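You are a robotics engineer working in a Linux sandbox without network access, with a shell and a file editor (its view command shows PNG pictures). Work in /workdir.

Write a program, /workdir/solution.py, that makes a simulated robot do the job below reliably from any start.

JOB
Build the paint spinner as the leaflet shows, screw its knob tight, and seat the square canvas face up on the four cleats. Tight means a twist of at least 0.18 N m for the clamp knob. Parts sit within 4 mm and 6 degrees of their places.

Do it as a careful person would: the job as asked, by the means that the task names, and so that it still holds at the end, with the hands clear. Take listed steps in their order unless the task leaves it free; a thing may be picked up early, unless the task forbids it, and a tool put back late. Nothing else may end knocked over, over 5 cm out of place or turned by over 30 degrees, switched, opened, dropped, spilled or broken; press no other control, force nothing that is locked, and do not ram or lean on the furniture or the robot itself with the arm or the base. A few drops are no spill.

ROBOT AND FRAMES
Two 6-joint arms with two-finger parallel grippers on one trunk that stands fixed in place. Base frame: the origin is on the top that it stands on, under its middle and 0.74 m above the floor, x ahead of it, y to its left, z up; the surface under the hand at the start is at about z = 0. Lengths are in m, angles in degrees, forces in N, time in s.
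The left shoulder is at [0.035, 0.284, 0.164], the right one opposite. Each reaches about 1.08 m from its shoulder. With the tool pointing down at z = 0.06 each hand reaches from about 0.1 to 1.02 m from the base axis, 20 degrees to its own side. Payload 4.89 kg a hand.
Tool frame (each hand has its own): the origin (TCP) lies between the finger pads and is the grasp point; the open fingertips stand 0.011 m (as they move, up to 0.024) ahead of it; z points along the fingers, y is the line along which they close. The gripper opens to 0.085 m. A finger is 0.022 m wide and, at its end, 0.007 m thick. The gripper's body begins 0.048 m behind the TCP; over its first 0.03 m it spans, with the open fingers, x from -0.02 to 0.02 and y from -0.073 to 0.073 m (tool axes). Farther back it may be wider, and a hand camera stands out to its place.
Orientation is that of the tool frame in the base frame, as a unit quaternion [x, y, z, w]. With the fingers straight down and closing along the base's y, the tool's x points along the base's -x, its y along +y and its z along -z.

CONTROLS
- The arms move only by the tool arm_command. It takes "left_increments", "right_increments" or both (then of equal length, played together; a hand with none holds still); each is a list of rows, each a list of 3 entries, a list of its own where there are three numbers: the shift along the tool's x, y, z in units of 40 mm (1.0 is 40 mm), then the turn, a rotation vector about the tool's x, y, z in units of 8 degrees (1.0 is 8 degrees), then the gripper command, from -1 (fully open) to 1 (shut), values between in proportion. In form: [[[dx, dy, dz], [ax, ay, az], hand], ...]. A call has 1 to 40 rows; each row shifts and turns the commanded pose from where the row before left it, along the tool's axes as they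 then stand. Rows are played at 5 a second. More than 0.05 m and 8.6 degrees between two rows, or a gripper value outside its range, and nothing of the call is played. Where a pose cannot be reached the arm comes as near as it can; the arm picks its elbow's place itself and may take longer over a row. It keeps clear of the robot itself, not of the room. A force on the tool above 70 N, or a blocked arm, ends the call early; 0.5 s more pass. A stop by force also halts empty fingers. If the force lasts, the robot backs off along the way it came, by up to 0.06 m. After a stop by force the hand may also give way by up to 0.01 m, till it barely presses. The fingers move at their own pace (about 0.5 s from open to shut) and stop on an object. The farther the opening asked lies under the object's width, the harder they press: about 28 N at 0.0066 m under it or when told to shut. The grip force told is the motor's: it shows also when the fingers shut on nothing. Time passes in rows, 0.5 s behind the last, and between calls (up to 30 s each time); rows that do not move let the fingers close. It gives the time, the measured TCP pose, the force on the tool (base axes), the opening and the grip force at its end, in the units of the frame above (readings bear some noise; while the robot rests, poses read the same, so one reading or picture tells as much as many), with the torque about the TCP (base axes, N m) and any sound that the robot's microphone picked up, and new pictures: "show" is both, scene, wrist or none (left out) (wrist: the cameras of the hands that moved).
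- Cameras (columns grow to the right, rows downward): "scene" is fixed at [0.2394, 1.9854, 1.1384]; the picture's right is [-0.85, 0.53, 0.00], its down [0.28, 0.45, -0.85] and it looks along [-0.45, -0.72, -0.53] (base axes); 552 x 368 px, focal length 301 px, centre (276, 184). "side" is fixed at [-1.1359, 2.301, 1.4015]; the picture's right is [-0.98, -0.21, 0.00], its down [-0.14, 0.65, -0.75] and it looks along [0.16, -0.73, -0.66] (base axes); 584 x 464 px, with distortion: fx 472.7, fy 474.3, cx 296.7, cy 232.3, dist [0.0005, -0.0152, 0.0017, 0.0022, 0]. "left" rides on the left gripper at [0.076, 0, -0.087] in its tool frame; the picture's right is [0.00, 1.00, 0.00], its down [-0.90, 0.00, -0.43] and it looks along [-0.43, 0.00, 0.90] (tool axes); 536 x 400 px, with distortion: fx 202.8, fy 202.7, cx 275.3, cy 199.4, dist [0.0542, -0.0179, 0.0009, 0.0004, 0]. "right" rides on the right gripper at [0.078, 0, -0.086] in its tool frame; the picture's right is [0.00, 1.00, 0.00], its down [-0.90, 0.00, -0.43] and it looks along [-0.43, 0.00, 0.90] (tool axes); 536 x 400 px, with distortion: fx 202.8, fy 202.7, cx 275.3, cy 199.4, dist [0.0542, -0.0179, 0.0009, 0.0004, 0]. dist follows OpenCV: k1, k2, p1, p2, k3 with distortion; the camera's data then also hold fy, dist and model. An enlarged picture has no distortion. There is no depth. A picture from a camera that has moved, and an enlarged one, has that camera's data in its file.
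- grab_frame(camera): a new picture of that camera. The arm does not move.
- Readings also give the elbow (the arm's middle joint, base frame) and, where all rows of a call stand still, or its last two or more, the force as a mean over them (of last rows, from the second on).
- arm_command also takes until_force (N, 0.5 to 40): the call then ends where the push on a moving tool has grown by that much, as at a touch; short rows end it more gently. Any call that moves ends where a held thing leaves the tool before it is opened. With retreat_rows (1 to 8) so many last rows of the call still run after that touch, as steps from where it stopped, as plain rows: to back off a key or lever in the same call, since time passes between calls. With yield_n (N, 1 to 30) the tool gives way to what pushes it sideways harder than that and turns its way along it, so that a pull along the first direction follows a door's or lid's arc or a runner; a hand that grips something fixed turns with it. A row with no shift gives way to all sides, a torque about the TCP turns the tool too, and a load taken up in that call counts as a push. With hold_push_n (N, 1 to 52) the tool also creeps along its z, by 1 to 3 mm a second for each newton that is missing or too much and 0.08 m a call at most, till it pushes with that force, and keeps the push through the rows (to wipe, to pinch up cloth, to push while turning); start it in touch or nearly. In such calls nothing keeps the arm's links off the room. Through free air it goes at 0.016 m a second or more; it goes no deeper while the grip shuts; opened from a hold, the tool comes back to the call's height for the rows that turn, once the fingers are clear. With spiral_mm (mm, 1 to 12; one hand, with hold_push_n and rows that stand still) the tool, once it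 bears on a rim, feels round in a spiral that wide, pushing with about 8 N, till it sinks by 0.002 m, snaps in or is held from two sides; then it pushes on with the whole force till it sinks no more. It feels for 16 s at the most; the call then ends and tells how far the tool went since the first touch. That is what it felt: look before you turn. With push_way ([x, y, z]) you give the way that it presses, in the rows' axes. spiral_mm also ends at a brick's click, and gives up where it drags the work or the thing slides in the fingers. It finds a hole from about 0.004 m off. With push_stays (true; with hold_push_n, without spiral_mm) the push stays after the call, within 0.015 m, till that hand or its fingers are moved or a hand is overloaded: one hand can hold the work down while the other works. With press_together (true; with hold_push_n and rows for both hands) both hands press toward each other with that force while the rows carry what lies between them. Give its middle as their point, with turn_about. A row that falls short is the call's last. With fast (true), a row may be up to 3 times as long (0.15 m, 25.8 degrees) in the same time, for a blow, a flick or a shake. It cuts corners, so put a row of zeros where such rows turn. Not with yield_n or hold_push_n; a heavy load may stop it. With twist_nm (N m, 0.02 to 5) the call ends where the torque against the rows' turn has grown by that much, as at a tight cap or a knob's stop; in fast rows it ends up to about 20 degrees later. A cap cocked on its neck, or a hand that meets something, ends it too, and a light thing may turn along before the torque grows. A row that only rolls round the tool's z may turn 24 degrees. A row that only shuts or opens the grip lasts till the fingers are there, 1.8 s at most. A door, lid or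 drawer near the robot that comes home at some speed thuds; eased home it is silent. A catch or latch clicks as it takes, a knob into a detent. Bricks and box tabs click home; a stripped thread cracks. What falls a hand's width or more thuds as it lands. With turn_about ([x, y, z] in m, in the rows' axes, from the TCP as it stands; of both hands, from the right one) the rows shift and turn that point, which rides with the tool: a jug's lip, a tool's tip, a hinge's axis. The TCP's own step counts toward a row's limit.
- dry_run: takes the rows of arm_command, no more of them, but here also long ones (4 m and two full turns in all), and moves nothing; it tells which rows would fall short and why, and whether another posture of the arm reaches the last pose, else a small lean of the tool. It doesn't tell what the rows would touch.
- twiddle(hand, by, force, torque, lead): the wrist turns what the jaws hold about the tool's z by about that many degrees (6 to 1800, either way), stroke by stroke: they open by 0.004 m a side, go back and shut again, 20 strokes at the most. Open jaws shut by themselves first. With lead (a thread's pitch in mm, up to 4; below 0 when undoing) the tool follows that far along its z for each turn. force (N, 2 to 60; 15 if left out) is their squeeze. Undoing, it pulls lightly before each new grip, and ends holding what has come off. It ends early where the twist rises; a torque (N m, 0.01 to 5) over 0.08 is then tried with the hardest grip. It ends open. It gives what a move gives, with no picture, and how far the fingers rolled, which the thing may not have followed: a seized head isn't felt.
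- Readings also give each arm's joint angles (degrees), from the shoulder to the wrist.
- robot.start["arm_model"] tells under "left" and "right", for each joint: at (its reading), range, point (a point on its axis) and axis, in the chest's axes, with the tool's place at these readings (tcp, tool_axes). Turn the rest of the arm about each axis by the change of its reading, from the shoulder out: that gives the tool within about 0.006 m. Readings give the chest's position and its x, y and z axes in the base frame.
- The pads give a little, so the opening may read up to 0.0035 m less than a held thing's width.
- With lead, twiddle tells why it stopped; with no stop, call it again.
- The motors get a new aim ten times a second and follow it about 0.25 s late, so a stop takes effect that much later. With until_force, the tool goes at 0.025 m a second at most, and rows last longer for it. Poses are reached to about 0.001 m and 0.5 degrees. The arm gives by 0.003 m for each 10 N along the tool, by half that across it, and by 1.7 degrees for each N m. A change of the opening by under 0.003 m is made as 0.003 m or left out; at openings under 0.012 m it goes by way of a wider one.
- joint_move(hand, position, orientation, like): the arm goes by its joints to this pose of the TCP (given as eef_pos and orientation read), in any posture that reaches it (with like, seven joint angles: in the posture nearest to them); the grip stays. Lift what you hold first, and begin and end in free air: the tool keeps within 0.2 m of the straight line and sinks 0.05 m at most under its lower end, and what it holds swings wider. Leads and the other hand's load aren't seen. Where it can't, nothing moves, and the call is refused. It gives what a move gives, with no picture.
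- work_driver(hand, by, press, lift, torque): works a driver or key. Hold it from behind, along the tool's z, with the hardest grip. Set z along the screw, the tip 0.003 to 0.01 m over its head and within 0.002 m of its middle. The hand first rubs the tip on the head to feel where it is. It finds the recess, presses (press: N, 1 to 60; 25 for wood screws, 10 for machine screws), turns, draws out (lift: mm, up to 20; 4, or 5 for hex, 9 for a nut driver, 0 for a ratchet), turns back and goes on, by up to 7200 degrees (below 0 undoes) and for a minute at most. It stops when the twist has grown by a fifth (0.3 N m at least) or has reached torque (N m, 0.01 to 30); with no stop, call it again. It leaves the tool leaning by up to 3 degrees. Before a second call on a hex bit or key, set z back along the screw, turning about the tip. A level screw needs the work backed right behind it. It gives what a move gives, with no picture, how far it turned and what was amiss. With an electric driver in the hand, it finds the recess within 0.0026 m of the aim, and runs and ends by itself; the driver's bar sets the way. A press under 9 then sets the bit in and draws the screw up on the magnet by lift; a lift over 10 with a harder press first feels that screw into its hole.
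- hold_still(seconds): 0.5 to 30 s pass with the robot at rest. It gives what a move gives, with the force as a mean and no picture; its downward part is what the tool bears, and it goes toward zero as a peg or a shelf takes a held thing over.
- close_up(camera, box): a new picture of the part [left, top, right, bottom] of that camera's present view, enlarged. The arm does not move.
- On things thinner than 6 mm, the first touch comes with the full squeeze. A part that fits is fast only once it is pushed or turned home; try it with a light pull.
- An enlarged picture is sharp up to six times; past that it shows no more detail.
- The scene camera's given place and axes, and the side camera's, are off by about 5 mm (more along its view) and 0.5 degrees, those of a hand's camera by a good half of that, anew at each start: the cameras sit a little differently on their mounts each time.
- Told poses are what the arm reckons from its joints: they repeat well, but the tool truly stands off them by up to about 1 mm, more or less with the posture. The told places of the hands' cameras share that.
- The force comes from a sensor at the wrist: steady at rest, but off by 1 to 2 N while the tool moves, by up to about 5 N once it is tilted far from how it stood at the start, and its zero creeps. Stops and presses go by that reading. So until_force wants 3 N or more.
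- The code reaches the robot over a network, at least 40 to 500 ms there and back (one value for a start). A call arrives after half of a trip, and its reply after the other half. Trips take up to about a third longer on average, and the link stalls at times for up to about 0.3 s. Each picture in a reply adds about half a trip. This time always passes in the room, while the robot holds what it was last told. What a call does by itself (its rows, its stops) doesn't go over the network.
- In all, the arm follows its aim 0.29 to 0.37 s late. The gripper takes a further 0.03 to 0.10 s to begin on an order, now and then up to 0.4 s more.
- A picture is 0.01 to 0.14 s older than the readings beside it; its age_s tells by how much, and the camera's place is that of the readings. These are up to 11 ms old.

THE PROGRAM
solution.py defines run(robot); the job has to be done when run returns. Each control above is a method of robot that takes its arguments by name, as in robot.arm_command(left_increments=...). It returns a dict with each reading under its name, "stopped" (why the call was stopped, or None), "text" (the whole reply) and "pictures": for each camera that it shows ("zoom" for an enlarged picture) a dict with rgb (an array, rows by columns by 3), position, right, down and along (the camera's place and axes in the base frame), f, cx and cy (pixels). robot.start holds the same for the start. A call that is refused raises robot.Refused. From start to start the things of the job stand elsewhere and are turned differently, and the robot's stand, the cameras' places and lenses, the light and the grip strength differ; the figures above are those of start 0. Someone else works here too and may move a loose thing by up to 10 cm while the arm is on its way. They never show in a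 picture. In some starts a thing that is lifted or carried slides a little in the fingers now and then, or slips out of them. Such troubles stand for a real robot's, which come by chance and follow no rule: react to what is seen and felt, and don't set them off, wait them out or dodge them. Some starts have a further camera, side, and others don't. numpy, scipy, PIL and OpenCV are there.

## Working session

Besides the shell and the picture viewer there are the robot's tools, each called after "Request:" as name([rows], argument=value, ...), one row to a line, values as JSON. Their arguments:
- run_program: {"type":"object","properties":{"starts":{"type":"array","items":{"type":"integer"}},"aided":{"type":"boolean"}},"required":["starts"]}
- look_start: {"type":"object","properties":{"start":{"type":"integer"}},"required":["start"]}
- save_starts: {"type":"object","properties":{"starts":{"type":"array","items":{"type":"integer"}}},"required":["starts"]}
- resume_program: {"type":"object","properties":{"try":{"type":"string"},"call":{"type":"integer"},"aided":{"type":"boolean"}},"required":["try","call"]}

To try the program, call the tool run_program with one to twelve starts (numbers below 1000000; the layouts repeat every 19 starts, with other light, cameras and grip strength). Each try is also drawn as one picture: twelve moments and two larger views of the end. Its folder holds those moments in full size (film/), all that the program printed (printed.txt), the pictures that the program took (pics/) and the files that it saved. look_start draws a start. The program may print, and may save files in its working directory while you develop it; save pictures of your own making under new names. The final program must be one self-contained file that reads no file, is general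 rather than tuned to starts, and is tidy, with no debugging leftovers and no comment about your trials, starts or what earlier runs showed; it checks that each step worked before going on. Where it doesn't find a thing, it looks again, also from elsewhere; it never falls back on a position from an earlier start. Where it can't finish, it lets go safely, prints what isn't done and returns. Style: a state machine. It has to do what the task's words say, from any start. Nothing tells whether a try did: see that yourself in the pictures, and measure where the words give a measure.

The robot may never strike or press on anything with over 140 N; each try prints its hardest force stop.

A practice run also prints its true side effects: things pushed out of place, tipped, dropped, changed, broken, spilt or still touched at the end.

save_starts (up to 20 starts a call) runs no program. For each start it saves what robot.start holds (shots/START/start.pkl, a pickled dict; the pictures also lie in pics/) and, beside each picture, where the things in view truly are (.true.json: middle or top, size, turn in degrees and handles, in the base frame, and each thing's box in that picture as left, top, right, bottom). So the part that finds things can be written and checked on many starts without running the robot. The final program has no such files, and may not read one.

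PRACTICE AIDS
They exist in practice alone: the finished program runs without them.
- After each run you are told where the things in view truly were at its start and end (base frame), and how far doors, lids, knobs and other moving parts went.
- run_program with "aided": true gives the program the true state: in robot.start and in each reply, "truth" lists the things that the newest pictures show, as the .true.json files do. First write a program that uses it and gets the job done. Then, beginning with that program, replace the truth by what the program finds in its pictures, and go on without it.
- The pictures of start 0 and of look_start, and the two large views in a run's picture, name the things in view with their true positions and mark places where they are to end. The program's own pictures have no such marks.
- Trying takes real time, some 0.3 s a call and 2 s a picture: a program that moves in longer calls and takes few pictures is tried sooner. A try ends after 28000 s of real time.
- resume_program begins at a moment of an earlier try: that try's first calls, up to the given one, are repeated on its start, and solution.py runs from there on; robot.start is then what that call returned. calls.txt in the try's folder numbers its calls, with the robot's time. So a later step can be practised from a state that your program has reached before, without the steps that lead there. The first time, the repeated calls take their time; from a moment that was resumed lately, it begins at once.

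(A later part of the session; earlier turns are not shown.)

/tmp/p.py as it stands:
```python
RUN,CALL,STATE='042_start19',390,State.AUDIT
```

```bash
cd /workdir; cat build.sh
```

```text
#!/bin/sh
# ./build.sh [dev] [extra files]
cd /workdir
if [ "$1" = dev ]; then shift; cat src/*.py dev/rec.py dev/trace.py "$@" > solution.py; else cat src/*.py > solution.py; fi
python3 -c "import ast;ast.parse(open('solution.py').read())" && wc -l solution.py
```

```bash
cd /workdir; export OMP_NUM_THREADS=1 OPENBLAS_NUM_THREADS=1; (timeout 560 python3 dev/sim.py 0-9 > /tmp/s0 2>&1 &) ; timeout 560 python3 dev/sim.py 10-18 > /tmp/s1 2>&1; sleep 5; tail -30 /tmp/s0 /tmp/s1
```

```text
tail: option used in invalid context -- 3
```

```bash
cd /workdir; cat src/h_pilot.py
```

```text
# --------------------------------------------------------------------------------- moving and looking

class Pilot:
    """Brings the arms from place to place without touching anything."""

    def __init__(self, scene):
        self.scene = scene

    def choose_parks(self, arms):
        space = Space([self.scene.room, self.scene.mast, self.scene.leaflets])
        for arm in arms:
            self.scene.parks[arm] = [park for park in (Posture(arm, q) for q in PARKS)
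                                     if park.is_clear(space) and space.gap(park.hand[:, :3], park.hand[:, 3]) > 0.02]

    def follow(self, routes):
        """Moves along the routes in turn; tells whether there were any."""
        def is_singular(step):
            return any(abs(posture.q[4]) < 10 for posture in step)

        for route in routes or ():
            for singular, steps in itertools.groupby(zip(route, route[1:]), is_singular):
                befores, afters = zip(*steps)
                self.pass_through(befores[:1] + (afters[-1:] if singular else afters), singular)
        return bool(routes)

    def pass_through(self, postures, by_joints):
        """Where the robot balks, the arm backs off the way it came, and later routes keep away from there."""
        arm = postures[0].arm
        try:
            if by_joints:
                arm.swing_to(postures[-1].tool, postures[-1].q)
            else:
                arm.glide(*[posture.tool for posture in postures[1:]], step=0.045)
        except Balked:
            here = Posture(arm, arm.joints)
            passed = int(np.argmin([here.steps_to(posture) for posture in postures[:-1]]))
            self.scene.balks.append((postures[passed + 1], Posture.of(arm.other)))
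            arm.glide(*[posture.tool for posture in postures[passed::-1][:3]])
            raise

    def routes(self, start, waiting, goal, then=(), make_room=True):
        """The route on which the other arm makes room and the route to the goal, or None."""
        router, other_router = Router(self.scene, goal.arm), Router(self.scene, goal.arm.other)
        parks = (park for park in [waiting] + self.scene.parks.get(goal.arm.other, []) * make_room
                 if all(router.has_room(posture, park) for posture in (goal, *then))
                 and (park is waiting or other_router.has_room(park, start)))
        for park in itertools.islice(parks, 5):
            way = router.route(start, goal, park)
            aside = way and ([park] if park is waiting else other_router.route(waiting, park, start))
            if aside:
                return [aside, way]
        return None

    def go(self, goal, then=(), make_room=True):
        """Moves an arm to a posture, with room for those in `then`; tells whether there was a way."""
        return self.follow(self.routes(Posture.of(goal.arm), Posture.of(goal.arm.other), goal, then, make_room))

    def routes_for_both(self, *goals):
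        """The routes on which both arms get to their postures, in whichever order there is a way, or None."""
        for earlier, later in itertools.permutations(goals):
            routes = self.routes(Posture.of(earlier.arm), Posture.of(later.arm), earlier)
            more = routes and self.routes(routes[0][-1], earlier, later, make_room=False)
            if more:
                return routes + more
        return None

    def park(self, arm):
        return any(self.go(park, make_room=False) for park in self.scene.parks.get(arm, []))

    def make_way(self, arm, spheres, margin=0.0):
        """Takes this arm and its load away from these spheres; tells whether they are clear of them."""
        def gap(posture):
            return sphere_gap(np.vstack([posture.spheres, router.load_spheres(posture)]), spheres) - margin

        router, here, other = Router(self.scene, arm), Posture.of(arm), Posture.of(arm.other)
        if gap(here) > 0:
            return True
        nearby = [here.shifted(0.2 * heading(azimuth) + 0.03 * UP) for azimuth in range(0, 360, 30) if arm.load]
        places = [place for place in nearby if place and min(router.slacks(place, other)) > 0]
        places += sorted(self.scene.parks[arm], key=gap, reverse=True)[:6]
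        return any(self.go(place, make_room=False) for place in places if gap(place) > 0)

    def take_post(self, post):
        """Goes to where an empty hand has a free view of the spinner; tells whether it got there."""
        return not post.arm.load and self.go(post) and self.make_way(post.arm.other, post.sight(self.scene.top, 0.08))

    def travel(self, goal, *then):
        if not (self.go(goal, then) or self.park(goal.arm) and self.go(goal, then)):
            raise Trouble(f"there is no free way for the {goal.arm.name} arm")

    def visit(self, arm, tool):
        """Goes to a place to look from, if there is room for it."""
        posture = Router(self.scene, arm).viewpoint(tool)
        return bool(posture) and self.go(posture)


LOOKOUTS = ((0.47, 0.33, -12), (0.34, 0.33, -30), (0.27, 0.08, -25), (0.45, 0.08, -12))     # x, y, pitch
FURTHER_LOOKOUTS = ((0.52, 0.2, 5), (0.5, 0.5, 0), (0.36, 0.52, -15), (0.25, 0.2, -15), (0.52, -0.03, 5))
SPINDLE_VIEWS = ((0, (70, 0, 200)), (-100, (50, 70, 170)), (-100, (10, 0, 120)),    # yaw, the tip in the tool frame
                 (0, (20, 0, 60)), (100, (10, 0, 120)), (100, (50, -70, 170)))
CLEAT_PATCH = np.array([(9, y, z) for y in (-4, 0, 4) for z in (13.5, 15.5, 17.5)]) * MM      # low on its body


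def is_borne_out(shape, value, least):
    """Whether a fit is good enough; less is asked of the hub, as the spacing of its lugs may differ."""
    return value > least * (0.78 if shape is HUB else 1)


class Lookout:
    """Keeps the scene up to date with the hand cameras."""

    def __init__(self, rig, scene, pilot):
        self.arms, self.scene, self.pilot = rig.arms, scene, pilot

    @staticmethod
    def overhead(arm):
        return pose((0.42, 0.38 * arm.model.side, 0.36), tool_down())

    def sweep(self, lookouts, height=0.34):
        """Wide views of the table from these places, and from their mirror images."""
        views = []
        for arm in self.arms:
            if not arm.load:
                arm.jaws(FULL_OPENING)
            for x, y, pitch in lookouts:
                if self.pilot.visit(arm, pose((x, y * arm.model.side, height), tool_down(0, pitch))):
                    views.append(arm.camera.look_wide())
            self.pilot.visit(arm, self.overhead(arm))
        return views

    def calibrate(self, arm):
        """Finds how the camera truly sits, by looking at the spindle's tip from several sides."""
        foot, camera, seen = self.scene.foot, arm.camera, []
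        tip = apply(foot.pose, SPINDLE_TIP.middle)
        for yaw, offset in SPINDLE_VIEWS:
            rotation = tool_down(yaw - 45 * arm.model.side)
            if self.pilot.visit(arm, pose(tip - rotation @ offset * MM, rotation)):
                view = camera.look_at(tip, 0.015)
                guess = search(view, SPINDLE_TIP, search(view, FOOT, [foot.pose], 0.018), 0.004)[0]
                fit = Fit([view], SPINDLE_TIP, guess, (0.003, 0.003, 0.003, 0, 0, 0))
                if fit.share > 0.25:
                    seen.append((view, view.project(apply(fit.pose, SPINDLE_TIP.middle))))
        height = apply(self.scene.resting(FOOT, np.eye(3), foot.middle), SPINDLE_TIP.middle)[2]

        def misses(x):
            camera.correction = pose(x[3:6], turn(x[6:]))
            errors = [(view.project(x[:3]) - pixel) * view.pixel_size(x[:3]) / (0.12 * MM) for view, pixel in seen]
            return np.r_[np.ravel(errors), x[3:6] / (3 * MM), x[6:] / 0.25, (x[2] - height) / (0.3 * MM)]

        best = least_squares(misses, np.r_[tip, np.zeros(6)], x_scale=[MM] * 6 + [0.1] * 3).x
        if np.abs(misses(best)).max() > 6 or len(seen) < 4:
            camera.correction, foot.pose = np.eye(4), None
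            raise Trouble(f"the {arm.name} camera's views of the spindle disagree")
        self.scene.place_spinner(pose(best[:3] - SPINDLE_TIP.middle))

    def inspect(self, arm, part):
        """Takes a close look at a loose part; where it is not found there, a wide one from higher up."""
        scene, before = self.scene, part.pose
        if part.shape is CANVAS and abs(tilt_of(before) - 90) > 6:
            return self.inspect_fallen_canvas([arm])
        view = arm.camera.look_at(part.corners, 0.012)
        value, place = scene.examine(view, part.shape, part.middle, yaw_of(before), 0.01, scene.known(part))
        if is_borne_out(part.shape, value, 0.5 if tilt_of(before) < 45 else LIKELY):
            part.pose = most_like(part.shape, place, before)
            return True
        self.pilot.visit(arm, shifted(arm.aim, 0.18 * UP))
        scene.find([arm.camera.look_wide()], [part])
        return False

    def inspect_fallen_canvas(self, arms):
        """Measures with these hands' cameras how the canvas lies; tells whether it showed."""
        canvas = self.scene.canvas
        views = [arm.camera.look_at(canvas.corners, 0.012) for arm in arms]
        screens = self.scene.known(canvas) + [view.fingers for view in views]
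        fit = Fit(views, CANVAS, canvas.pose, (0.003, 0.003, 0.002, 2, 2, 2), screens, reach=4 * MM)
        canvas.pose = fit.pose if fit.share > 0.45 else None
        return fit.share > 0.45

    @staticmethod
    def gauge(arm, watcher):
        """Measures how the held part lies between the fingers, with the camera of the watching hand."""
        part, tool, own = arm.load, arm.tool, watcher is arm
        near = part.corners.clip(tool[:3, 3] - 0.09, tool[:3, 3] + 0.09) if own else part.corners
        screens = [fingers_at(tool, arm.width), Thing(WRIST, tool)] * (not own)
        pads = tool @ pose((0, 0, 0.015))
        slid = [pads @ pose(slide * MM * UP, turn((0, angle, 0))) @ inverse(pads) @ part.pose
                for slide in (0, 7, 14, 21) for angle in range(-32, 33, 4)]
        best = view = None
        for margin, reach, guesses in ((0.006, 0, [part.pose]), (0, 0.008, [part.pose]), (0.025, 0.02, slid)):
            view = watcher.camera.look_at(near, margin + 0.009 * (not own)) if margin else view
            for guess in search(view, part.shape, guesses, reach, screens, keep=3, level=not own) if reach else guesses:
                fit = Fit([view], part.shape, guess, (0.002, 0.001, 0.002, 1, 3, 1), screens, axes=tool[:3, :3])
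                best = fit if best is None or fit.share > best.share + 0.05 else best
            if reach and best.share > 0.55:
                break
        if not is_borne_out(part.shape, best.share, 0.35):
            raise Trouble(f"the {part.name} does not lie in the fingers as it should")
        part.pose, arm.grip = best.pose, inverse(tool) @ best.pose

    def peek(self, arm, group, radius):
        """A view of the spinner's middle, from a little aside if the hand or its load would hide the group."""
        def shown(tool):
            eye = apply(tool, arm.camera.mount[:3, 3])
            outline = group.outline(apply(inverse(spinner), eye))[0]
            outline = apply(spinner, outline[np.hypot(*outline.T[:2]) < radius + MM])
            screens = fingers_at(tool, arm.width), Thing(arm.load.shape, tool @ arm.grip)
            return 1 - np.any([screen.hides(outline, eye) for screen in screens], axis=0).mean()

        spinner, here = self.scene.spinner, arm.aim
        ring = apply(spinner, [radius * heading(azimuth) + (group.middle[2] + z) * UP
                               for azimuth in range(0, 360, 45) for z in (-0.005, 0.025)])
        if arm.load and shown(here) < 0.33:
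            asides = [shifted(here, 0.07 * heading(azimuth)) for azimuth in range(0, 360, 45)]
            if any(self.pilot.visit(arm, aside) for aside in sorted(asides, key=shown)[:3:-1]):
                view = arm.camera.look_at(ring, 0.003)
                arm.glide(here)
                return view
        return arm.camera.look_at(ring, 0.003)

    def locate(self, arm, *screens):
        """Measures where the spinner stands and how it is turned; it is trouble if it has moved far."""
        scene = self.scene
        parts = [part for part in scene.seats if part not in (scene.foot, scene.bearing)] or list(scene.seats)
        group = Group([Thing(part.shape, scene.seats[part]) for part in parts])
        view = self.peek(arm, group, 0.12 if scene.covered else 0.03 if arm.load and scene.lower not in parts else 0.08)
        screens = scene.known(arm.load, *parts) + view.load + list(screens)

        def fit_within(reach, yaws):
            guesses = [scene.spinner @ upright((0, 0, 0), yaw) for yaw in (yaws if scene.hub in parts else [0])]
            guess = search(view, group, guesses, reach, screens)[0]
            return Fit([view], group, guess, (0.003, 0.003, 0, 0, 0, 3 * (scene.hub in parts)), screens)

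        near = far = fit_within(0.006, range(-6, 7, 2))
        if near.share < 0.45:
            far = fit_within(0.03, range(0, 360, 3))
        scene.lost = max(near.share, far.share) < 0.3
        if scene.lost:
            raise Trouble("the spinner is not where it was")
        if far.share > near.share + 0.1:
            scene.place_spinner(far.pose)
            raise Trouble("the spinner has moved or turned")
        scene.place_spinner(near.pose)

    def overlook(self, posts):
        """Gives the arm that has taken the first of these posts that can be taken."""
        for post in posts:
            if self.pilot.take_post(post):
                return post.arm
        raise Trouble("no hand finds a place from which to overlook the spinner")

    def missing_cleats(self):
        """The cleats that were built in but do not show in low views under the canvas."""
        scene, missing = self.scene, []
        unseen = [cleat for cleat in scene.cleats if cleat in scene.seats]
        for post in Planner(scene, None).viewpoints(UNDERLOOKS):
            patches = {cleat: apply(upright(cleat.pose[:3, 3], azimuth_of(post.eye - cleat.middle)), CLEAT_PATCH)
                       for cleat in unseen}
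            shown = [cleat for cleat in unseen if not any(thing.hides(patches[cleat], post.eye, 1.5 * MM).any()
                                                          for thing in scene.known(cleat) + [scene.mast])]
            if shown and self.pilot.take_post(post):
                for cleat in shown:
                    view = post.arm.camera.look_at(patches[cleat], 0.03)
                    unseen.remove(cleat)
                    if sample(view.mask("red"), view.project(patches[cleat])[None]).mean() < 0.3:
                        missing.append(cleat)
        return missing

    def find_hole(self, arm, goal):
        """The goal of a cleat, moved to just where its hole shows; the hand steps aside if the cleat hides it."""
        place, here, screens = upright(np.r_[goal[:2, 3], self.scene.lower.pose[2, 3]]), arm.aim, [arm.load]
        for aside in (0, 0.025, -0.025):
            if not aside or self.pilot.visit(arm, shifted(here, aside * heading(azimuth_of(here[:3, 0])))):
                view = arm.camera.look_at(apply(place, HOLE.middle), 0.012)
                guess = search(view, HOLE, [place], 0.004, screens)[0]
                fit = Fit([view], HOLE, guess, (0.002, 0.002, 0, 0, 0, 0), screens)
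                if fit.share > 0.4:
                    return shifted(goal, fit.pose[:3, 3] - place[:3, 3])
        return goal

    def is_seated(self, arm, part, seat):
        """Whether the part shows down on its seat; its pose becomes the one at which it shows, or None."""
        shape, screens = part.shape, self.scene.known(part)
        guess = place = self.scene.spinner @ seat
        view = arm.camera.look_at(apply(place, shape.corners.clip(-0.08, 0.08)), 0.012)
        play = 0.002 if shape is CANVAS else 0.0005
        if shape is CANVAS:
            guess = search(view, shape, [place @ upright((0, 0, 0), yaw) for yaw in range(-45, 45)], 0.02, screens)[0]
        guesses = [shifted(guess, rise * MM * UP) for rise in (0, *range(-9 if shape is KNOB else 3, 30, 3))]
        guesses.append(search(view, shape, [guess], 0.004, screens)[0])
        fits = [Fit([view], shape, guess, (play, play, 0.002, 1, 1, 2), screens) for guess in guesses]
        fit = max(fits, key=lambda fit: fit.share + 0.08 * (fit is fits[0]) - 0.08 * (fit is fits[-1]))
        shown = is_borne_out(shape, fit.share, 0.45)
        part.pose = fit.pose if shown and shape is not CANVAS else None
        miss = apply(fit.pose, shape.middle) - apply(place, shape.middle)
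        return shown and norm(miss[:2]) < 0.005 and miss[2] < 0.0045 and tilt_of(fit.pose) < 5
```

```bash
cd /workdir; cat /tmp/s0; cat /tmp/s1; cat src/i_job.py
```

```text
0 ok t650 cpu16 ['detour cleat'] 
5 ok t634 cpu14 ['detour cleat'] 
clean 8 of 10 time,cpu [612.75   12.625]
10 ok t600 cpu15 ['detour cleat'] 
14 ok t651 cpu26 ['canvas APPROACH: there is no free way to the spinner for both hands x2'] 
clean 7 of 9 time,cpu [613.7143  14.5714]


# ------------------------------------------------------------------------------------------- the job

class Step:
    """One step of the leaflet, with its lengths given in millimetres."""

    def __init__(self, words, shape, height, entry=0.0, fall=0.0, yaw=0.0, out=0.0):
        self.words, self.shape = words, shape
        self.seat = upright((height * UP + out * heading(yaw)) * MM, yaw)   # in the spinner's frame
        self.entry = entry * MM     # how far above its seat the part first meets the spinner
        self.fall = fall * MM       # how far above its seat it is let go, where it must not be pressed


TIGHTENING = Step("screw the knob tight", KNOB, 82)
LEAFLET = [Step("slide the bearing onto the spindle", BEARING, 24, 32),
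           Step("set the hub on the bearing", HUB, 34, 22),
           Step("lay the lower arm into the hub", LOWER_ARM, 66, 27.5),
           Step("lay the upper arm across it", UPPER_ARM, 66, 27.5, yaw=90),
           Step("put the washer on the stud", WASHER, 78, 15.5, fall=3.5),
           Step("start the knob on the stud", KNOB, 90.3, 3.2),
           TIGHTENING,
           *[Step("put in a cleat", CLEAT, 67, 11, fall=2.5, yaw=yaw, out=ARM_HOLES[1]) for yaw in (0, 180, 90, 270)],
           Step("seat the canvas", CANVAS, 104.6, 10.5, yaw=45)]
KNOB_TORQUE = 0.3                   # N m, well over the 0.18 that count as tight
KNOB_TRAVEL = 10 * MM               # the fingers follow the knob down no farther than this
LIGHT_TOUCH, FIRM_PUSH = 1.3, 9     # N
ARM_GIVE = 0.3 * MM                 # for each newton along the tool
CROSS_LOAD = (1.0, 1.0, 0.4)        # N; more tips the cross, which may throw the cleats out as it rocks back
SEAT_LEEWAY = 4 * MM                # a touch so near the reckoned height is taken for the seat
PIN_AIMS = ((0.5, 0), (1, 1), (1, -1))      # mm outward and along; a pin sticks most on its hole's inner rim
NUDGES = ((0, 0, 0), (0, 1, 0), (0, -1, 0), (1, 0, 0), (-1, 0, 0), (0, 0, 2), (0, 0, -2),    # mm, mm, degrees
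          (1, 1, 0), (-1, 1, 0), (-1, -1, 0), (1, -1, 0))
MOST_TROUBLES = 12                  # at one step
MOST_FUMBLES = 3                    # in one grip, before the part is laid down and taken anew


class State(enum.Enum):
    START = enum.auto()
    CALIBRATE = enum.auto()
    SURVEY = enum.auto()
    DECIDE = enum.auto()
    PLAN = enum.auto()
    APPROACH = enum.auto()
    GRASP = enum.auto()
    SET_ASIDE = enum.auto()
    CARRY = enum.auto()
    INSERT = enum.auto()
    CHECK = enum.auto()
    TIGHTEN = enum.auto()
    HOIST = enum.auto()
    AUDIT = enum.auto()
    RECOVER = enum.auto()
    FINISH = enum.auto()
    GIVE_UP = enum.auto()
    END = enum.auto()


class Job:
    """The state machine: each state is the method of its name, which gives the next state."""

    def __init__(self, robot):
        self.rig, self.scene = Rig(robot), Scene()
        self.pilot = Pilot(self.scene)
        self.lookout = Lookout(self.rig, self.scene, self.pilot)
        self.uncalibrated = list(self.rig.arms)
        self.views = []             # wide views that have not yet been searched for the parts
        self.done = set()           # the steps of the leaflet that have been seen to be done
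        self.in_doubt = False       # whether the spinner may have changed since it was last seen
        self.troubles = collections.Counter()   # for each count of steps done
        self.fumbles = 0
        self.shunned = []           # the grasps that have been tried at this step
        self.moved = set()          # the parts that have been laid down elsewhere
        self.detour = False         # whether the part must first be laid down in a freer place
        self.step = self.part = self.origin = self.arm = self.grasp_plan = self.pick = self.put = None

    def run(self):
        state = State.START
        while state is not State.END:
            try:
                state = getattr(self, state.name.lower())()
            except Exception as trouble:    # whatever went wrong, the job must end with the hands empty and clear
                print(f"{state.name}: {trouble if isinstance(trouble, Trouble) else repr(trouble)}")
                state = State.RECOVER

    # What the states share

    @property
    def to_do(self):
        return [step for step in LEAFLET if step not in self.done]

    @property
    def shape(self):
        """The shape of the part that is due, or of the last one."""
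        return (self.to_do + LEAFLET[-1:])[0].shape

    @property
    def open_steps(self):
        """The steps that this part can do; a cleat may take any free hole."""
        return [step for step in self.to_do if step.shape is self.shape and step is not TIGHTENING]

    @property
    def candidates(self):
        return [part for part in self.scene.known(*self.scene.seats) if part.shape is self.shape]

    @property
    def setbacks(self):
        return self.troubles[len(self.done)]

    @property
    def holding(self):
        return any(arm.load for arm in self.rig.arms)

    @property
    def rise(self):
        return {CANVAS: 0.04, CLEAT: 0.032}.get(self.part.shape, 0.07)

    @property
    def watcher(self):
        """The hand whose camera guides the part; its own would see the canvas only edge on."""
        return self.arm.other if self.part.shape is CANVAS and not self.detour else self.arm

    def goals(self, steps):
        """The poses in which the part may be let go."""
        return [self.scene.spinner @ step.seat @ upright(step.fall * UP, yaw)
                for step in steps for yaw in range(0, 360, step.shape.symmetry or 15)]

    def spare_places(self, as_it_is):
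        """Poses in which the part can be laid down, in its present attitude or in the one that suits it best."""
        part, axis = self.part, self.part.pose[:3, 2]
        if part.shape is CANVAS:
            attitudes = [place[:3, :3] for place in quarter_turns(RACK) if is_face_down(part.pose)]
        else:
            rest = turn(80 * unit(np.cross(UP, axis + (1e-6, 0, 0)))) @ UP if part.shape is CLEAT else UP
            attitudes = [swing(axis, axis if as_it_is else rest) @ part.pose[:3, :3]]
        return [shifted(place, 0.002 * UP)
                for attitude in attitudes for place in self.scene.spare_places(part, attitude)]

    def canvas_routes(self):
        """The routes that bring the canvas over the spinner and the other hand to where it can watch."""
        for post in Planner(self.scene, self.part).watch_posts(self.put)[:4]:
            routes = self.pilot.routes_for_both(self.put.hover, post)
            if routes:
                return routes
        self.shunned.append((self.arm, self.put.there.tool))
        raise Trouble("there is no free way to the spinner for both hands")

    def let_go(self, opening):
        arm = self.arm
        arm.load = None
        arm.jaws(opening)
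        canvas = self.part.shape is CANVAS
        out = arm.aim @ pose(-SIDEWAYS_EXIT * canvas * UP)
        arm.glide(out, out, shifted(out, (0.04 if canvas else 0.07) * UP), step=0.015)

    def verify(self, arm, part, step):
        """Looks whether the part sits as the step asks, and if so counts the step as done."""
        if self.lookout.is_seated(arm, part, step.seat):
            self.scene.build_in(part, step.seat)
            self.done.add(step)
        return step in self.done

    def strike_off(self, part):
        """Counts the part as not built in."""
        seat = self.scene.seats.pop(part, None)
        self.done -= {step for step in LEAFLET if step.seat is seat}

    # The states

    def start(self):
        for arm in self.rig.arms:
            arm.glide(self.lookout.overhead(arm), step=0.04)
        return State.DECIDE

    def decide(self):
        if self.uncalibrated:
            return State.CALIBRATE
        if self.scene.lost:
            return State.SURVEY
        if self.holding and (self.detour or self.fumbles >= MOST_FUMBLES or self.part.shape is not self.shape):
            return State.SET_ASIDE
        if self.scene.buried and not self.holding:
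            return self.fetch(self.scene.canvas)
        if self.in_doubt:
            return State.AUDIT
        if self.holding:
            return State.CARRY
        if not self.to_do:
            return State.FINISH
        if self.to_do[0] is TIGHTENING:
            return State.TIGHTEN
        return self.fetch(self.candidates[0]) if self.candidates else State.SURVEY

    @staticmethod
    def fetch(part):
        """A canvas that lies face up is too wide for one hand."""
        return State.HOIST if part.shape is CANVAS and is_face_up(part.pose) else State.PLAN

    def calibrate(self):
        scene = self.scene
        self.views = self.lookout.sweep(LOOKOUTS + FURTHER_LOOKOUTS * bool(self.troubles))
        for arm in self.rig.arms:
            arm.camera.balance(self.views)
        scene.find_board(self.views)
        scene.find(self.views, [scene.foot, scene.canvas])
        if scene.foot.pose is None:
            raise Trouble("the foot was not found")
        self.pilot.choose_parks(self.rig.arms)
        while self.uncalibrated:
            self.lookout.calibrate(self.uncalibrated[0])
            self.uncalibrated.pop(0)
        scene.find_board(self.views)
        return State.SURVEY

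    def survey(self):
        scene, held = self.scene, [arm.load for arm in self.rig.arms]
        self.in_doubt |= scene.lost
        views, self.views = self.views or self.lookout.sweep(LOOKOUTS), []
        if not scene.take_stock(views, held):
            self.in_doubt |= not scene.take_stock(views + self.lookout.sweep(FURTHER_LOOKOUTS), held)
        scene.lost = False
        if self.open_steps and not self.candidates or scene.canvas.pose is None:
            raise Trouble("not found: " + ", ".join(part.name for part in scene.parts if part.pose is None))
        return State.DECIDE

    def plan(self):
        scene = self.scene
        if self.shape is HUB:
            scene.place_spinner(upright(scene.spinner[:3, 3], scene.freest_yaw()))
        for way, dearest in (("direct", 6), ("direct", 11), ("aside", 20), ("direct", np.inf), ("pinch", np.inf)):
            for self.part in sorted(self.candidates, key=lambda part: tilt_of(part.pose) > 45):
                if way == "aside" and self.part in self.moved:
                    continue
                self.detour = way != "direct"
                goals = self.spare_places(as_it_is=way == "pinch") if self.detour else self.goals(self.open_steps)
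                choice = pinches(self.part) if way == "pinch" else grasps(self.part)
                plan = Planner(scene, self.part, self.shunned).transfer(choice, goals, self.rise, dearest)
                if plan:
                    self.grasp_plan, self.pick, self.put = plan
                    self.arm = self.pick.there.arm
                    self.shunned.append((self.arm, self.pick.there.tool))
                    return State.APPROACH
        self.part.pose = None
        raise Trouble(f"there is no way to take hold of the {self.part.name}")

    def approach(self):
        arm, pick = self.arm, self.pick
        if self.watcher is not arm:
            self.lookout.locate(self.lookout.overlook(Planner(self.scene, self.part).watch_posts(self.put)))
        arm.jaws(pick.opening)
        if not self.pilot.go(pick.hover, (pick.there, self.put.hover, self.put.there)):
            self.pilot.travel(pick.hover, pick.there)
        if not self.lookout.inspect(arm, self.part):
            raise Trouble(f"the {self.part.name} is not where it was")
        if not is_near(pick.there.tool, self.part.pose @ self.grasp_plan.tool, 0.004, 7 + min(2 * self.setbacks, 6)):
            self.shunned.pop()
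            raise Trouble(f"the {self.part.name} lies otherwise than it seemed to")
        if self.watcher is not arm:
            with arm.as_if_holding(self.part, inverse(self.grasp_plan.tool)):
                self.canvas_routes()
        return State.GRASP

    def grasp(self):
        arm, part, pick = self.arm, self.part, self.pick
        there = part.pose @ self.grasp_plan.tool
        hover = shifted(there, pick.hover.tool[:3, 3] - pick.there.tool[:3, 3])
        arm.settle(hover)
        if arm.move(there, step=0.004, until_force=5) and norm(arm.tool[:3, 3] - there[:3, 3]) > 0.002:
            arm.glide(hover, step=0.015)
            raise Trouble(f"the fingers met something on their way to the {part.name}")
        arm.jaws(0.0)
        if abs(arm.width + 0.001 - self.grasp_plan.width) > self.grasp_plan.leeway:
            arm.jaws(pick.opening)
            arm.glide(hover, step=0.015)
            raise Trouble(f"the fingers did not close on the {part.name} as they should")
        arm.load, arm.grip, self.fumbles = part, inverse(arm.tool) @ part.pose, 0
        self.origin = part.pose
        if arm.move(Posture.of(arm).lifted(0.014), hover, step=0.005, until_force=12):
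            arm.move(there, step=0.005, until_force=12)
            arm.load = None
            arm.jaws(pick.opening)
            arm.glide(hover, step=0.015)
            raise Trouble(f"the {part.name} is caught on something")
        return State.DECIDE

    def set_aside(self):
        arm, part, planner = self.arm, self.part, Planner(self.scene, self.part)
        choices = [self.spare_places(as_it_is) for as_it_is in (self.grasp_plan.leeway > 0.003, True)]
        for goals in filter(None, choices + [[shifted(self.origin, 0.002 * UP)]]):
            put = planner.put(arm, arm.grip, arm.width, goals, self.rise)
            if put and self.pilot.go(put.hover, [put.there]):
                if part.shape is CANVAS and not self.feel_in(shifted(put.there.tool, 0.017 * UP)):
                    arm.glide(put.hover.tool, step=0.015)
                    break
                depth = arm.aim[2, 3] - put.there.tool[2, 3] + 0.006
                arm.move(shifted(arm.aim, -depth * UP), step=0.003, until_force=4)
                self.let_go(put.opening)
                part.pose = self.scene.resting(part.shape, part.pose[:3, :3], part.middle)
                if part.shape is CANVAS:
                    part.pose = edge_up(part.pose)
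                else:
                    self.moved.add(part)
                return State.RECOVER
        raise Trouble(f"there is no place to lay the {part.name} down")

    def carry(self):
        arm, planner = self.arm, Planner(self.scene, self.part, self.shunned)
        if self.watcher is arm:
            self.lookout.gauge(arm, arm)
        self.put = planner.put(arm, arm.grip, arm.width, self.goals(self.open_steps), self.rise)
        if not self.put:
            return State.SET_ASIDE
        if self.watcher is arm:
            self.pilot.travel(self.put.hover, self.put.there)
        else:
            self.pilot.follow(self.canvas_routes())
        return State.INSERT

    def insert(self):
        scene, arm, part, before = self.scene, self.arm, self.part, self.scene.spinner
        self.lookout.locate(self.watcher)
        if scene.covered and is_near(before, scene.spinner, 0.003, 3):
            scene.place_spinner(before)     # what was measured with the whole cross in view is more exact
        self.lookout.gauge(arm, self.watcher)
        step = self.step = min(self.open_steps, key=lambda step: norm((scene.spinner @ step.seat - part.pose)[:2, 3]))
        goal = most_like(part.shape, self.goals([step])[0], part.pose)
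        if angle_between(part.pose[:3, 2], UP) > 8:
            raise Trouble(f"the {part.name} has turned in the fingers")
        if part.shape is CLEAT:
            aside = (scene.spinner @ step.seat)[:3, :2] @ PIN_AIMS[self.fumbles % len(PIN_AIMS)] * MM
            goal = shifted(self.lookout.find_hole(arm, goal), aside)
        there = goal @ inverse(arm.grip)
        arm.settle(shifted(there, (step.entry - step.fall + 0.003) * UP))
        self.in_doubt = True
        if not {CLEAT: self.pin_in, CANVAS: self.lay_on}.get(part.shape, self.feel_in)(there):
            self.in_doubt = part.shape is CANVAS
            arm.glide(shifted(arm.aim, step.entry * UP), step=0.002)
            arm.glide(shifted(there, self.rise * UP), step=0.015)
            raise Trouble(f"the {part.name} did not go onto its seat")
        self.let_go(self.put.opening)
        return State.CHECK

    def feel_in(self, home):
        """Lowers the held part till it bears, nudging it where it catches; tells whether the tool got home."""
        arm, goal = self.arm, home @ self.arm.grip
        frame, free = upright(goal[:3, 3], yaw_of(goal)), arm.force
        leeway = 0.005 if self.part.shape is WASHER else 0.0015      # the washer slides down the rest by itself
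        for x, y, spin in NUDGES:
            there = frame @ upright((x * MM, y * MM, 0), spin) @ inverse(frame) @ home
            relief = ARM_GIVE * max((arm.force - free)[2] - FIRM_PUSH, 0)
            arm.move(shifted(there, UP * (arm.aim[2, 3] + relief - there[2, 3])))
            arm.aim = shifted(arm.aim, -relief * UP)    # that only eased the push, and the tool stayed
            arm.move(there, step=0.002, until_force=FIRM_PUSH, yield_n=1.5)
            if arm.tool[2, 3] - there[2, 3] < leeway:
                return True
        return False

    @staticmethod
    def ease_down(arm, height):
        """Lowers the tool bit by bit to this height, or till it touches; gives the force in free air."""
        forces = [arm.feel(arm.aim)] * 3
        for _ in range(round((arm.tool[2, 3] - height) / MM)):
            forces.append(arm.feel(shifted(arm.aim, -MM * UP)))
            if (forces[-1] - np.mean(forces[-5:-2], axis=0))[2] > LIGHT_TOUCH:
                break
        return np.mean(forces[2:6], axis=0)

    def pin_in(self, there):
        """Lowers a cleat into its hole and takes its load off the cross; tells whether it went in."""
        arm = self.arm
        free = self.ease_down(arm, there[2, 3])
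        if arm.tool[2, 3] - there[2, 3] > 0.002:
            return False
        for _ in range(2):
            load = arm.force - free
            relief = np.sign(load) * (np.r_[np.abs(load[:2]), load[2]] > CROSS_LOAD)
            if relief.any():
                arm.feel(shifted(arm.aim, MM * relief))
        return True

    def lay_on(self, there):
        """Lowers the canvas till the cleats bear it; tells whether that is on their shoulders."""
        self.ease_down(self.arm, there[2, 3] - SEAT_LEEWAY)
        return self.arm.tool[2, 3] - there[2, 3] < SEAT_LEEWAY

    def check(self):
        if self.part.shape is not CANVAS:
            self.lookout.locate(self.watcher)
        if not self.verify(self.watcher, self.part, self.step):
            raise Trouble(f"the {self.part.name} does not sit in its place")
        self.shunned = []
        self.in_doubt = self.shape is CANVAS    # the cleats are counted over before and after it goes on
        return State.DECIDE

    def tighten(self):
        scene = self.scene
        for worker, helper in Planner(scene, None).stations()[:6]:
            for reach in (worker, helper):
                reach.there.arm.jaws(reach.opening)
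            if self.pilot.follow(self.pilot.routes_for_both(worker.hover, helper.hover)):
                break
        else:
            raise Trouble("there is no room for both hands at the spinner")
        arm, before = worker.there.arm, scene.spinner
        self.lookout.locate(arm)
        change = scene.spinner @ inverse(before)
        self.in_doubt = True
        try:
            arm.other.settle(change @ helper.hover.tool)
            if arm.other.move(change @ helper.there.tool, step=0.004, until_force=4):
                raise Trouble("the hand that is to hold the cross met something")
            arm.other.jaws(0.028)
            arm.settle(change @ worker.there.tool)
            tight = self.screw(arm)
        finally:
            for reach in (worker, helper):
                hand = reach.there.arm
                hand.jaws(reach.opening)
                hand.glide(shifted(hand.aim, reach.hover.tool[:3, 3] - reach.there.tool[:3, 3]), step=0.015)
        self.lookout.locate(arm)
        if not (tight and self.verify(arm, scene.knob, TIGHTENING)):
            raise Trouble("the knob is not screwed down tight")
        self.in_doubt = False
        return State.DECIDE

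    def screw(self, arm):
        """Turns the knob down, stroke by stroke; tells whether the twist rose to the torque wanted."""
        lowest = arm.tool[2, 3] - KNOB_TRAVEL
        for _ in range(5):
            angle = float(np.clip(360 * (arm.tool[2, 3] - lowest) / (THREAD_PITCH * MM), 30, 1800))
            reply = self.rig.call("twiddle", hand=arm.name, by=angle, lead=THREAD_PITCH, torque=KNOB_TORQUE)
            arm.aim, arm.opening = arm.tool, arm.width
            if "torque asked for" in (reply["stopped"] or ""):
                return True
        return False

    def hoist(self):
        """Carries a face-up canvas between both hands: off the spinner if it lies on it, else onto the cleats."""
        scene, canvas, planner = self.scene, self.scene.canvas, Planner(self.scene, self.scene.canvas)
        for arm in self.rig.arms:
            arm.jaws(0.0)
        goals = scene.spare_places(canvas, np.eye(3), 15) if scene.buried else self.goals(self.open_steps)
        for pair, waypoints in itertools.islice(planner.hoists(goals), 12):
            hovers = planner.pair_postures(pair, pair.aim @ CLASP_HOVER, CLASP_OPEN)
            if self.pilot.follow(self.pilot.routes_for_both(*hovers)):
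                break
        else:
            canvas.pose = None
            raise Trouble("there is no room for both hands at the canvas")
        grip = inverse(pair.aim) @ canvas.pose
        if not (self.lookout.inspect_fallen_canvas(self.rig.arms) and is_near(pair.aim @ grip, canvas.pose, 0.005, 4)):
            raise Trouble("the canvas lies otherwise than it seemed to")
        there, canvas.pose, self.in_doubt = canvas.pose @ inverse(grip), None, True
        pair.aim = pair.aim @ CLASP_HOVER
        try:
            self.carry_between(pair, there, waypoints)
        finally:
            pair.spread_to(CLASP_OPEN)
            pair.glide(pair.aim @ CLASP_HOVER, step=0.015)
        return State.RECOVER

    def carry_between(self, pair, there, waypoints):
        """Comes down beside the canvas, clasps it, and carries it along the waypoints till it bears at the last."""
        pair.glide(there @ pose(-0.03 * UP), step=0.015)
        if pair.move(there, step=0.004, until_force=5):
            raise Trouble("the fingers met something beside the canvas")
        pair.spread_to(CLASP_SHUT)
        for waypoint in waypoints[:-1]:
            if pair.squeeze < 4:
                raise Trouble("the canvas is not held between the hands")
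            pair.glide(waypoint, waypoint, waypoint)
        self.ease_down(pair, waypoints[-1][2, 3] - SEAT_LEEWAY)

    def audit(self):
        """Looks the spinner over, for the part that is due and for the cleats."""
        scene, shape = self.scene, CLEAT if self.shape is CANVAS else self.shape
        arm = self.lookout.overlook(Planner(scene, None).overlooks[self.setbacks::3])
        if shape is CLEAT:
            arm = self.count_over(arm, CANVAS)
            if scene.canvas.pose is None:
                return State.SURVEY
        perhaps_there = [Thing(shape, scene.spinner @ step.seat) for step in self.to_do if step.shape is shape]
        self.lookout.locate(arm, *perhaps_there)
        if scene.covered:
            for cleat in self.lookout.missing_cleats():
                self.strike_off(cleat)
                cleat.pose = None
            if self.to_do:
                self.strike_off(scene.canvas)
        else:
            self.count_over(arm, shape)
        self.in_doubt = False
        return State.DECIDE

    def count_over(self, arm, shape):
        """Finds out anew which parts of this shape are built in, with a second look from elsewhere if one seems
        to be gone; gives the arm that looked last."""
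        scene = self.scene
        steps = [step for step in LEAFLET if step.shape is shape and step is not TIGHTENING]
        seats = [(scene.spinner @ step.seat)[:3, 3] for step in steps]
        parts = [part for part in scene.parts if part.shape is shape and part is not arm.other.load
                 and (part.pose is None or cdist([part.pose[:3, 3]], seats).min() < 0.035)]
        done_before = set(self.done)
        for part in parts:
            self.strike_off(part)
        self.share_out(arm, parts, steps)
        if done_before - self.done:
            eye = Posture.of(arm).eye
            posts = [post for post in Planner(scene, None).overlooks if norm(post.eye - eye) > 0.12]
            arm = self.lookout.overlook(posts + [Posture.of(arm)])
            self.share_out(arm, parts, steps)
        return arm

    def share_out(self, arm, parts, steps):
        """Looks at the seat of each of these steps that is not done, for one of the parts that are not built in."""
        loose = [part for part in parts if part not in self.scene.seats]
        for part in loose:
            part.pose = None
        for step in steps:
            unplaced = [part for part in loose if part.pose is None]
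            if unplaced and step not in self.done:
                self.verify(arm, unplaced[0], step)

    def recover(self):
        self.troubles[len(self.done)] += 1
        self.fumbles += 1
        if self.setbacks > MOST_TROUBLES:
            return State.GIVE_UP
        if self.holding:
            self.rig.call("hold_still", seconds=1.0)
            if self.arm.width < 0.004:
                self.arm.load = self.part.pose = None
                self.in_doubt = True
        if self.arm:
            self.pilot.make_way(self.arm.other, Posture.of(self.arm).spheres, 0.04)
        return State.DECIDE

    def finish(self):
        for arm in self.rig.arms:
            self.pilot.park(arm)
        print("The spinner is built, its knob is tight and the canvas is seated.")
        return State.END

    def give_up(self):
            if self.holding:
                self.set_aside()
            if self.holding:
                self.arm.move(shifted(self.arm.aim, -self.arm.aim[2, 3] * UP), step=0.005, until_force=4)
                self.let_go(self.arm.width + 0.01)
        for arm in self.rig.arms:
                self.pilot.park(arm)
        print("Not done:", "; ".join(step.words for step in self.to_do) or "the last check of the finished spinner")
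        return State.END


def run(robot):
    Job(robot).run()
```

```bash
cd /workdir; grep -n "^#\|PLAN\|AUDIT" runs/071_start73/log.txt | grep -i "PLAN\|AUDIT" | tail -24 | cut -c1-120; cat dev/x_go.py; echo "RUN,CALL,STATE='071_start73',329,State.PLAN" > /tmp/p.py; ./build.sh dev dev/resume.py /tmp/p.py dev/x_go.py
```

```text
7:PLAN bearing #47 t78 cpu14
23:PLAN hub #66 t124 cpu17
39:PLAN lower arm #88 t172 cpu18
55:PLAN upper arm #110 t208 cpu20
73:PLAN washer #135 t246 cpu21
89:PLAN knob #154 t273 cpu22
113:PLAN cleat #195 t509 cpu25
142:PLAN cleat #226 t564 cpu27
170:PLAN cleat #257 t616 cpu29
199:PLAN cleat #289 t677 cpu31
227:AUDIT canvas #323 t734 cpu34
233:PLAN canvas #329 t738 cpu35
257:PLAN canvas #350 t791 cpu37
287:AUDIT  #388 t873 cpu40
def run(robot):
    job=restore(robot,RUN,CALL); job.in_doubt=STATE is State.AUDIT; job.start=lambda: STATE; job.run()
2670 solution.py
```

Request:
resume_program(try="071_start73", call=329)

```text
start 73: the program ran to its end; ended at 923 s after 76 calls; force stops 0; side effects: none; picture: runs/075_start73/film.png
truly, at the start (base frame, m): spinner foot middle [0.325, -0.009, 0.037], turned 101.0 degrees; spinner hub middle [0.213, 0.374, 0.039], turned -114.0 degrees; lower arm middle [0.345, 0.28, 0.015], turned -90.0 degrees; upper arm middle [0.439, 0.299, 0.015], turned -63.0 degrees; canvas cleat middle [0.402, -0.204, 0.033], turned 96.0 degrees; canvas cleat middle [0.481, -0.295, 0.033], turned 21.0 degrees; canvas cleat middle [0.388, -0.308, 0.033], turned -63.0 degrees; canvas cleat middle [0.335, -0.372, 0.033], turned 39.0 degrees; square canvas middle [0.44, -0.235, 0.085], turned -90.0 degrees; clamp knob middle [0.083, -0.09, 0.008], turned -152.0 degrees; spinner leaflet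 middle [0.637, 0.017, 0.133], turned -90.0 degrees; spinner board middle [0.355, 0.015, 0.017], turned -90.0 degrees
truly, at the end (base frame, m): spinner foot middle [0.325, -0.009, 0.037], turned 101.0 degrees; thrust bearing middle [0.325, -0.009, 0.038], turned -137.0 degrees; spinner hub middle [0.325, -0.009, 0.073], turned 6.0 degrees; lower arm middle [0.325, -0.009, 0.081], turned 6.0 degrees; upper arm middle [0.325, -0.009, 0.081], turned -83.0 degrees; canvas cleat middle [0.394, -0.003, 0.1], turned 12.0 degrees; canvas cleat middle [0.317, 0.06, 0.1], turned 36.0 degrees; canvas cleat middle [0.257, -0.017, 0.1], turned -156.0 degrees; canvas cleat middle [0.334, -0.078, 0.1], turned 21.0 degrees; square canvas middle [0.326, -0.009, 0.122], turned 52.0 degrees; clamp knob middle [0.325, -0.009, 0.099], turned -170.0 degrees
The spinner is built, its knob is tight and the canvas is seated.
```

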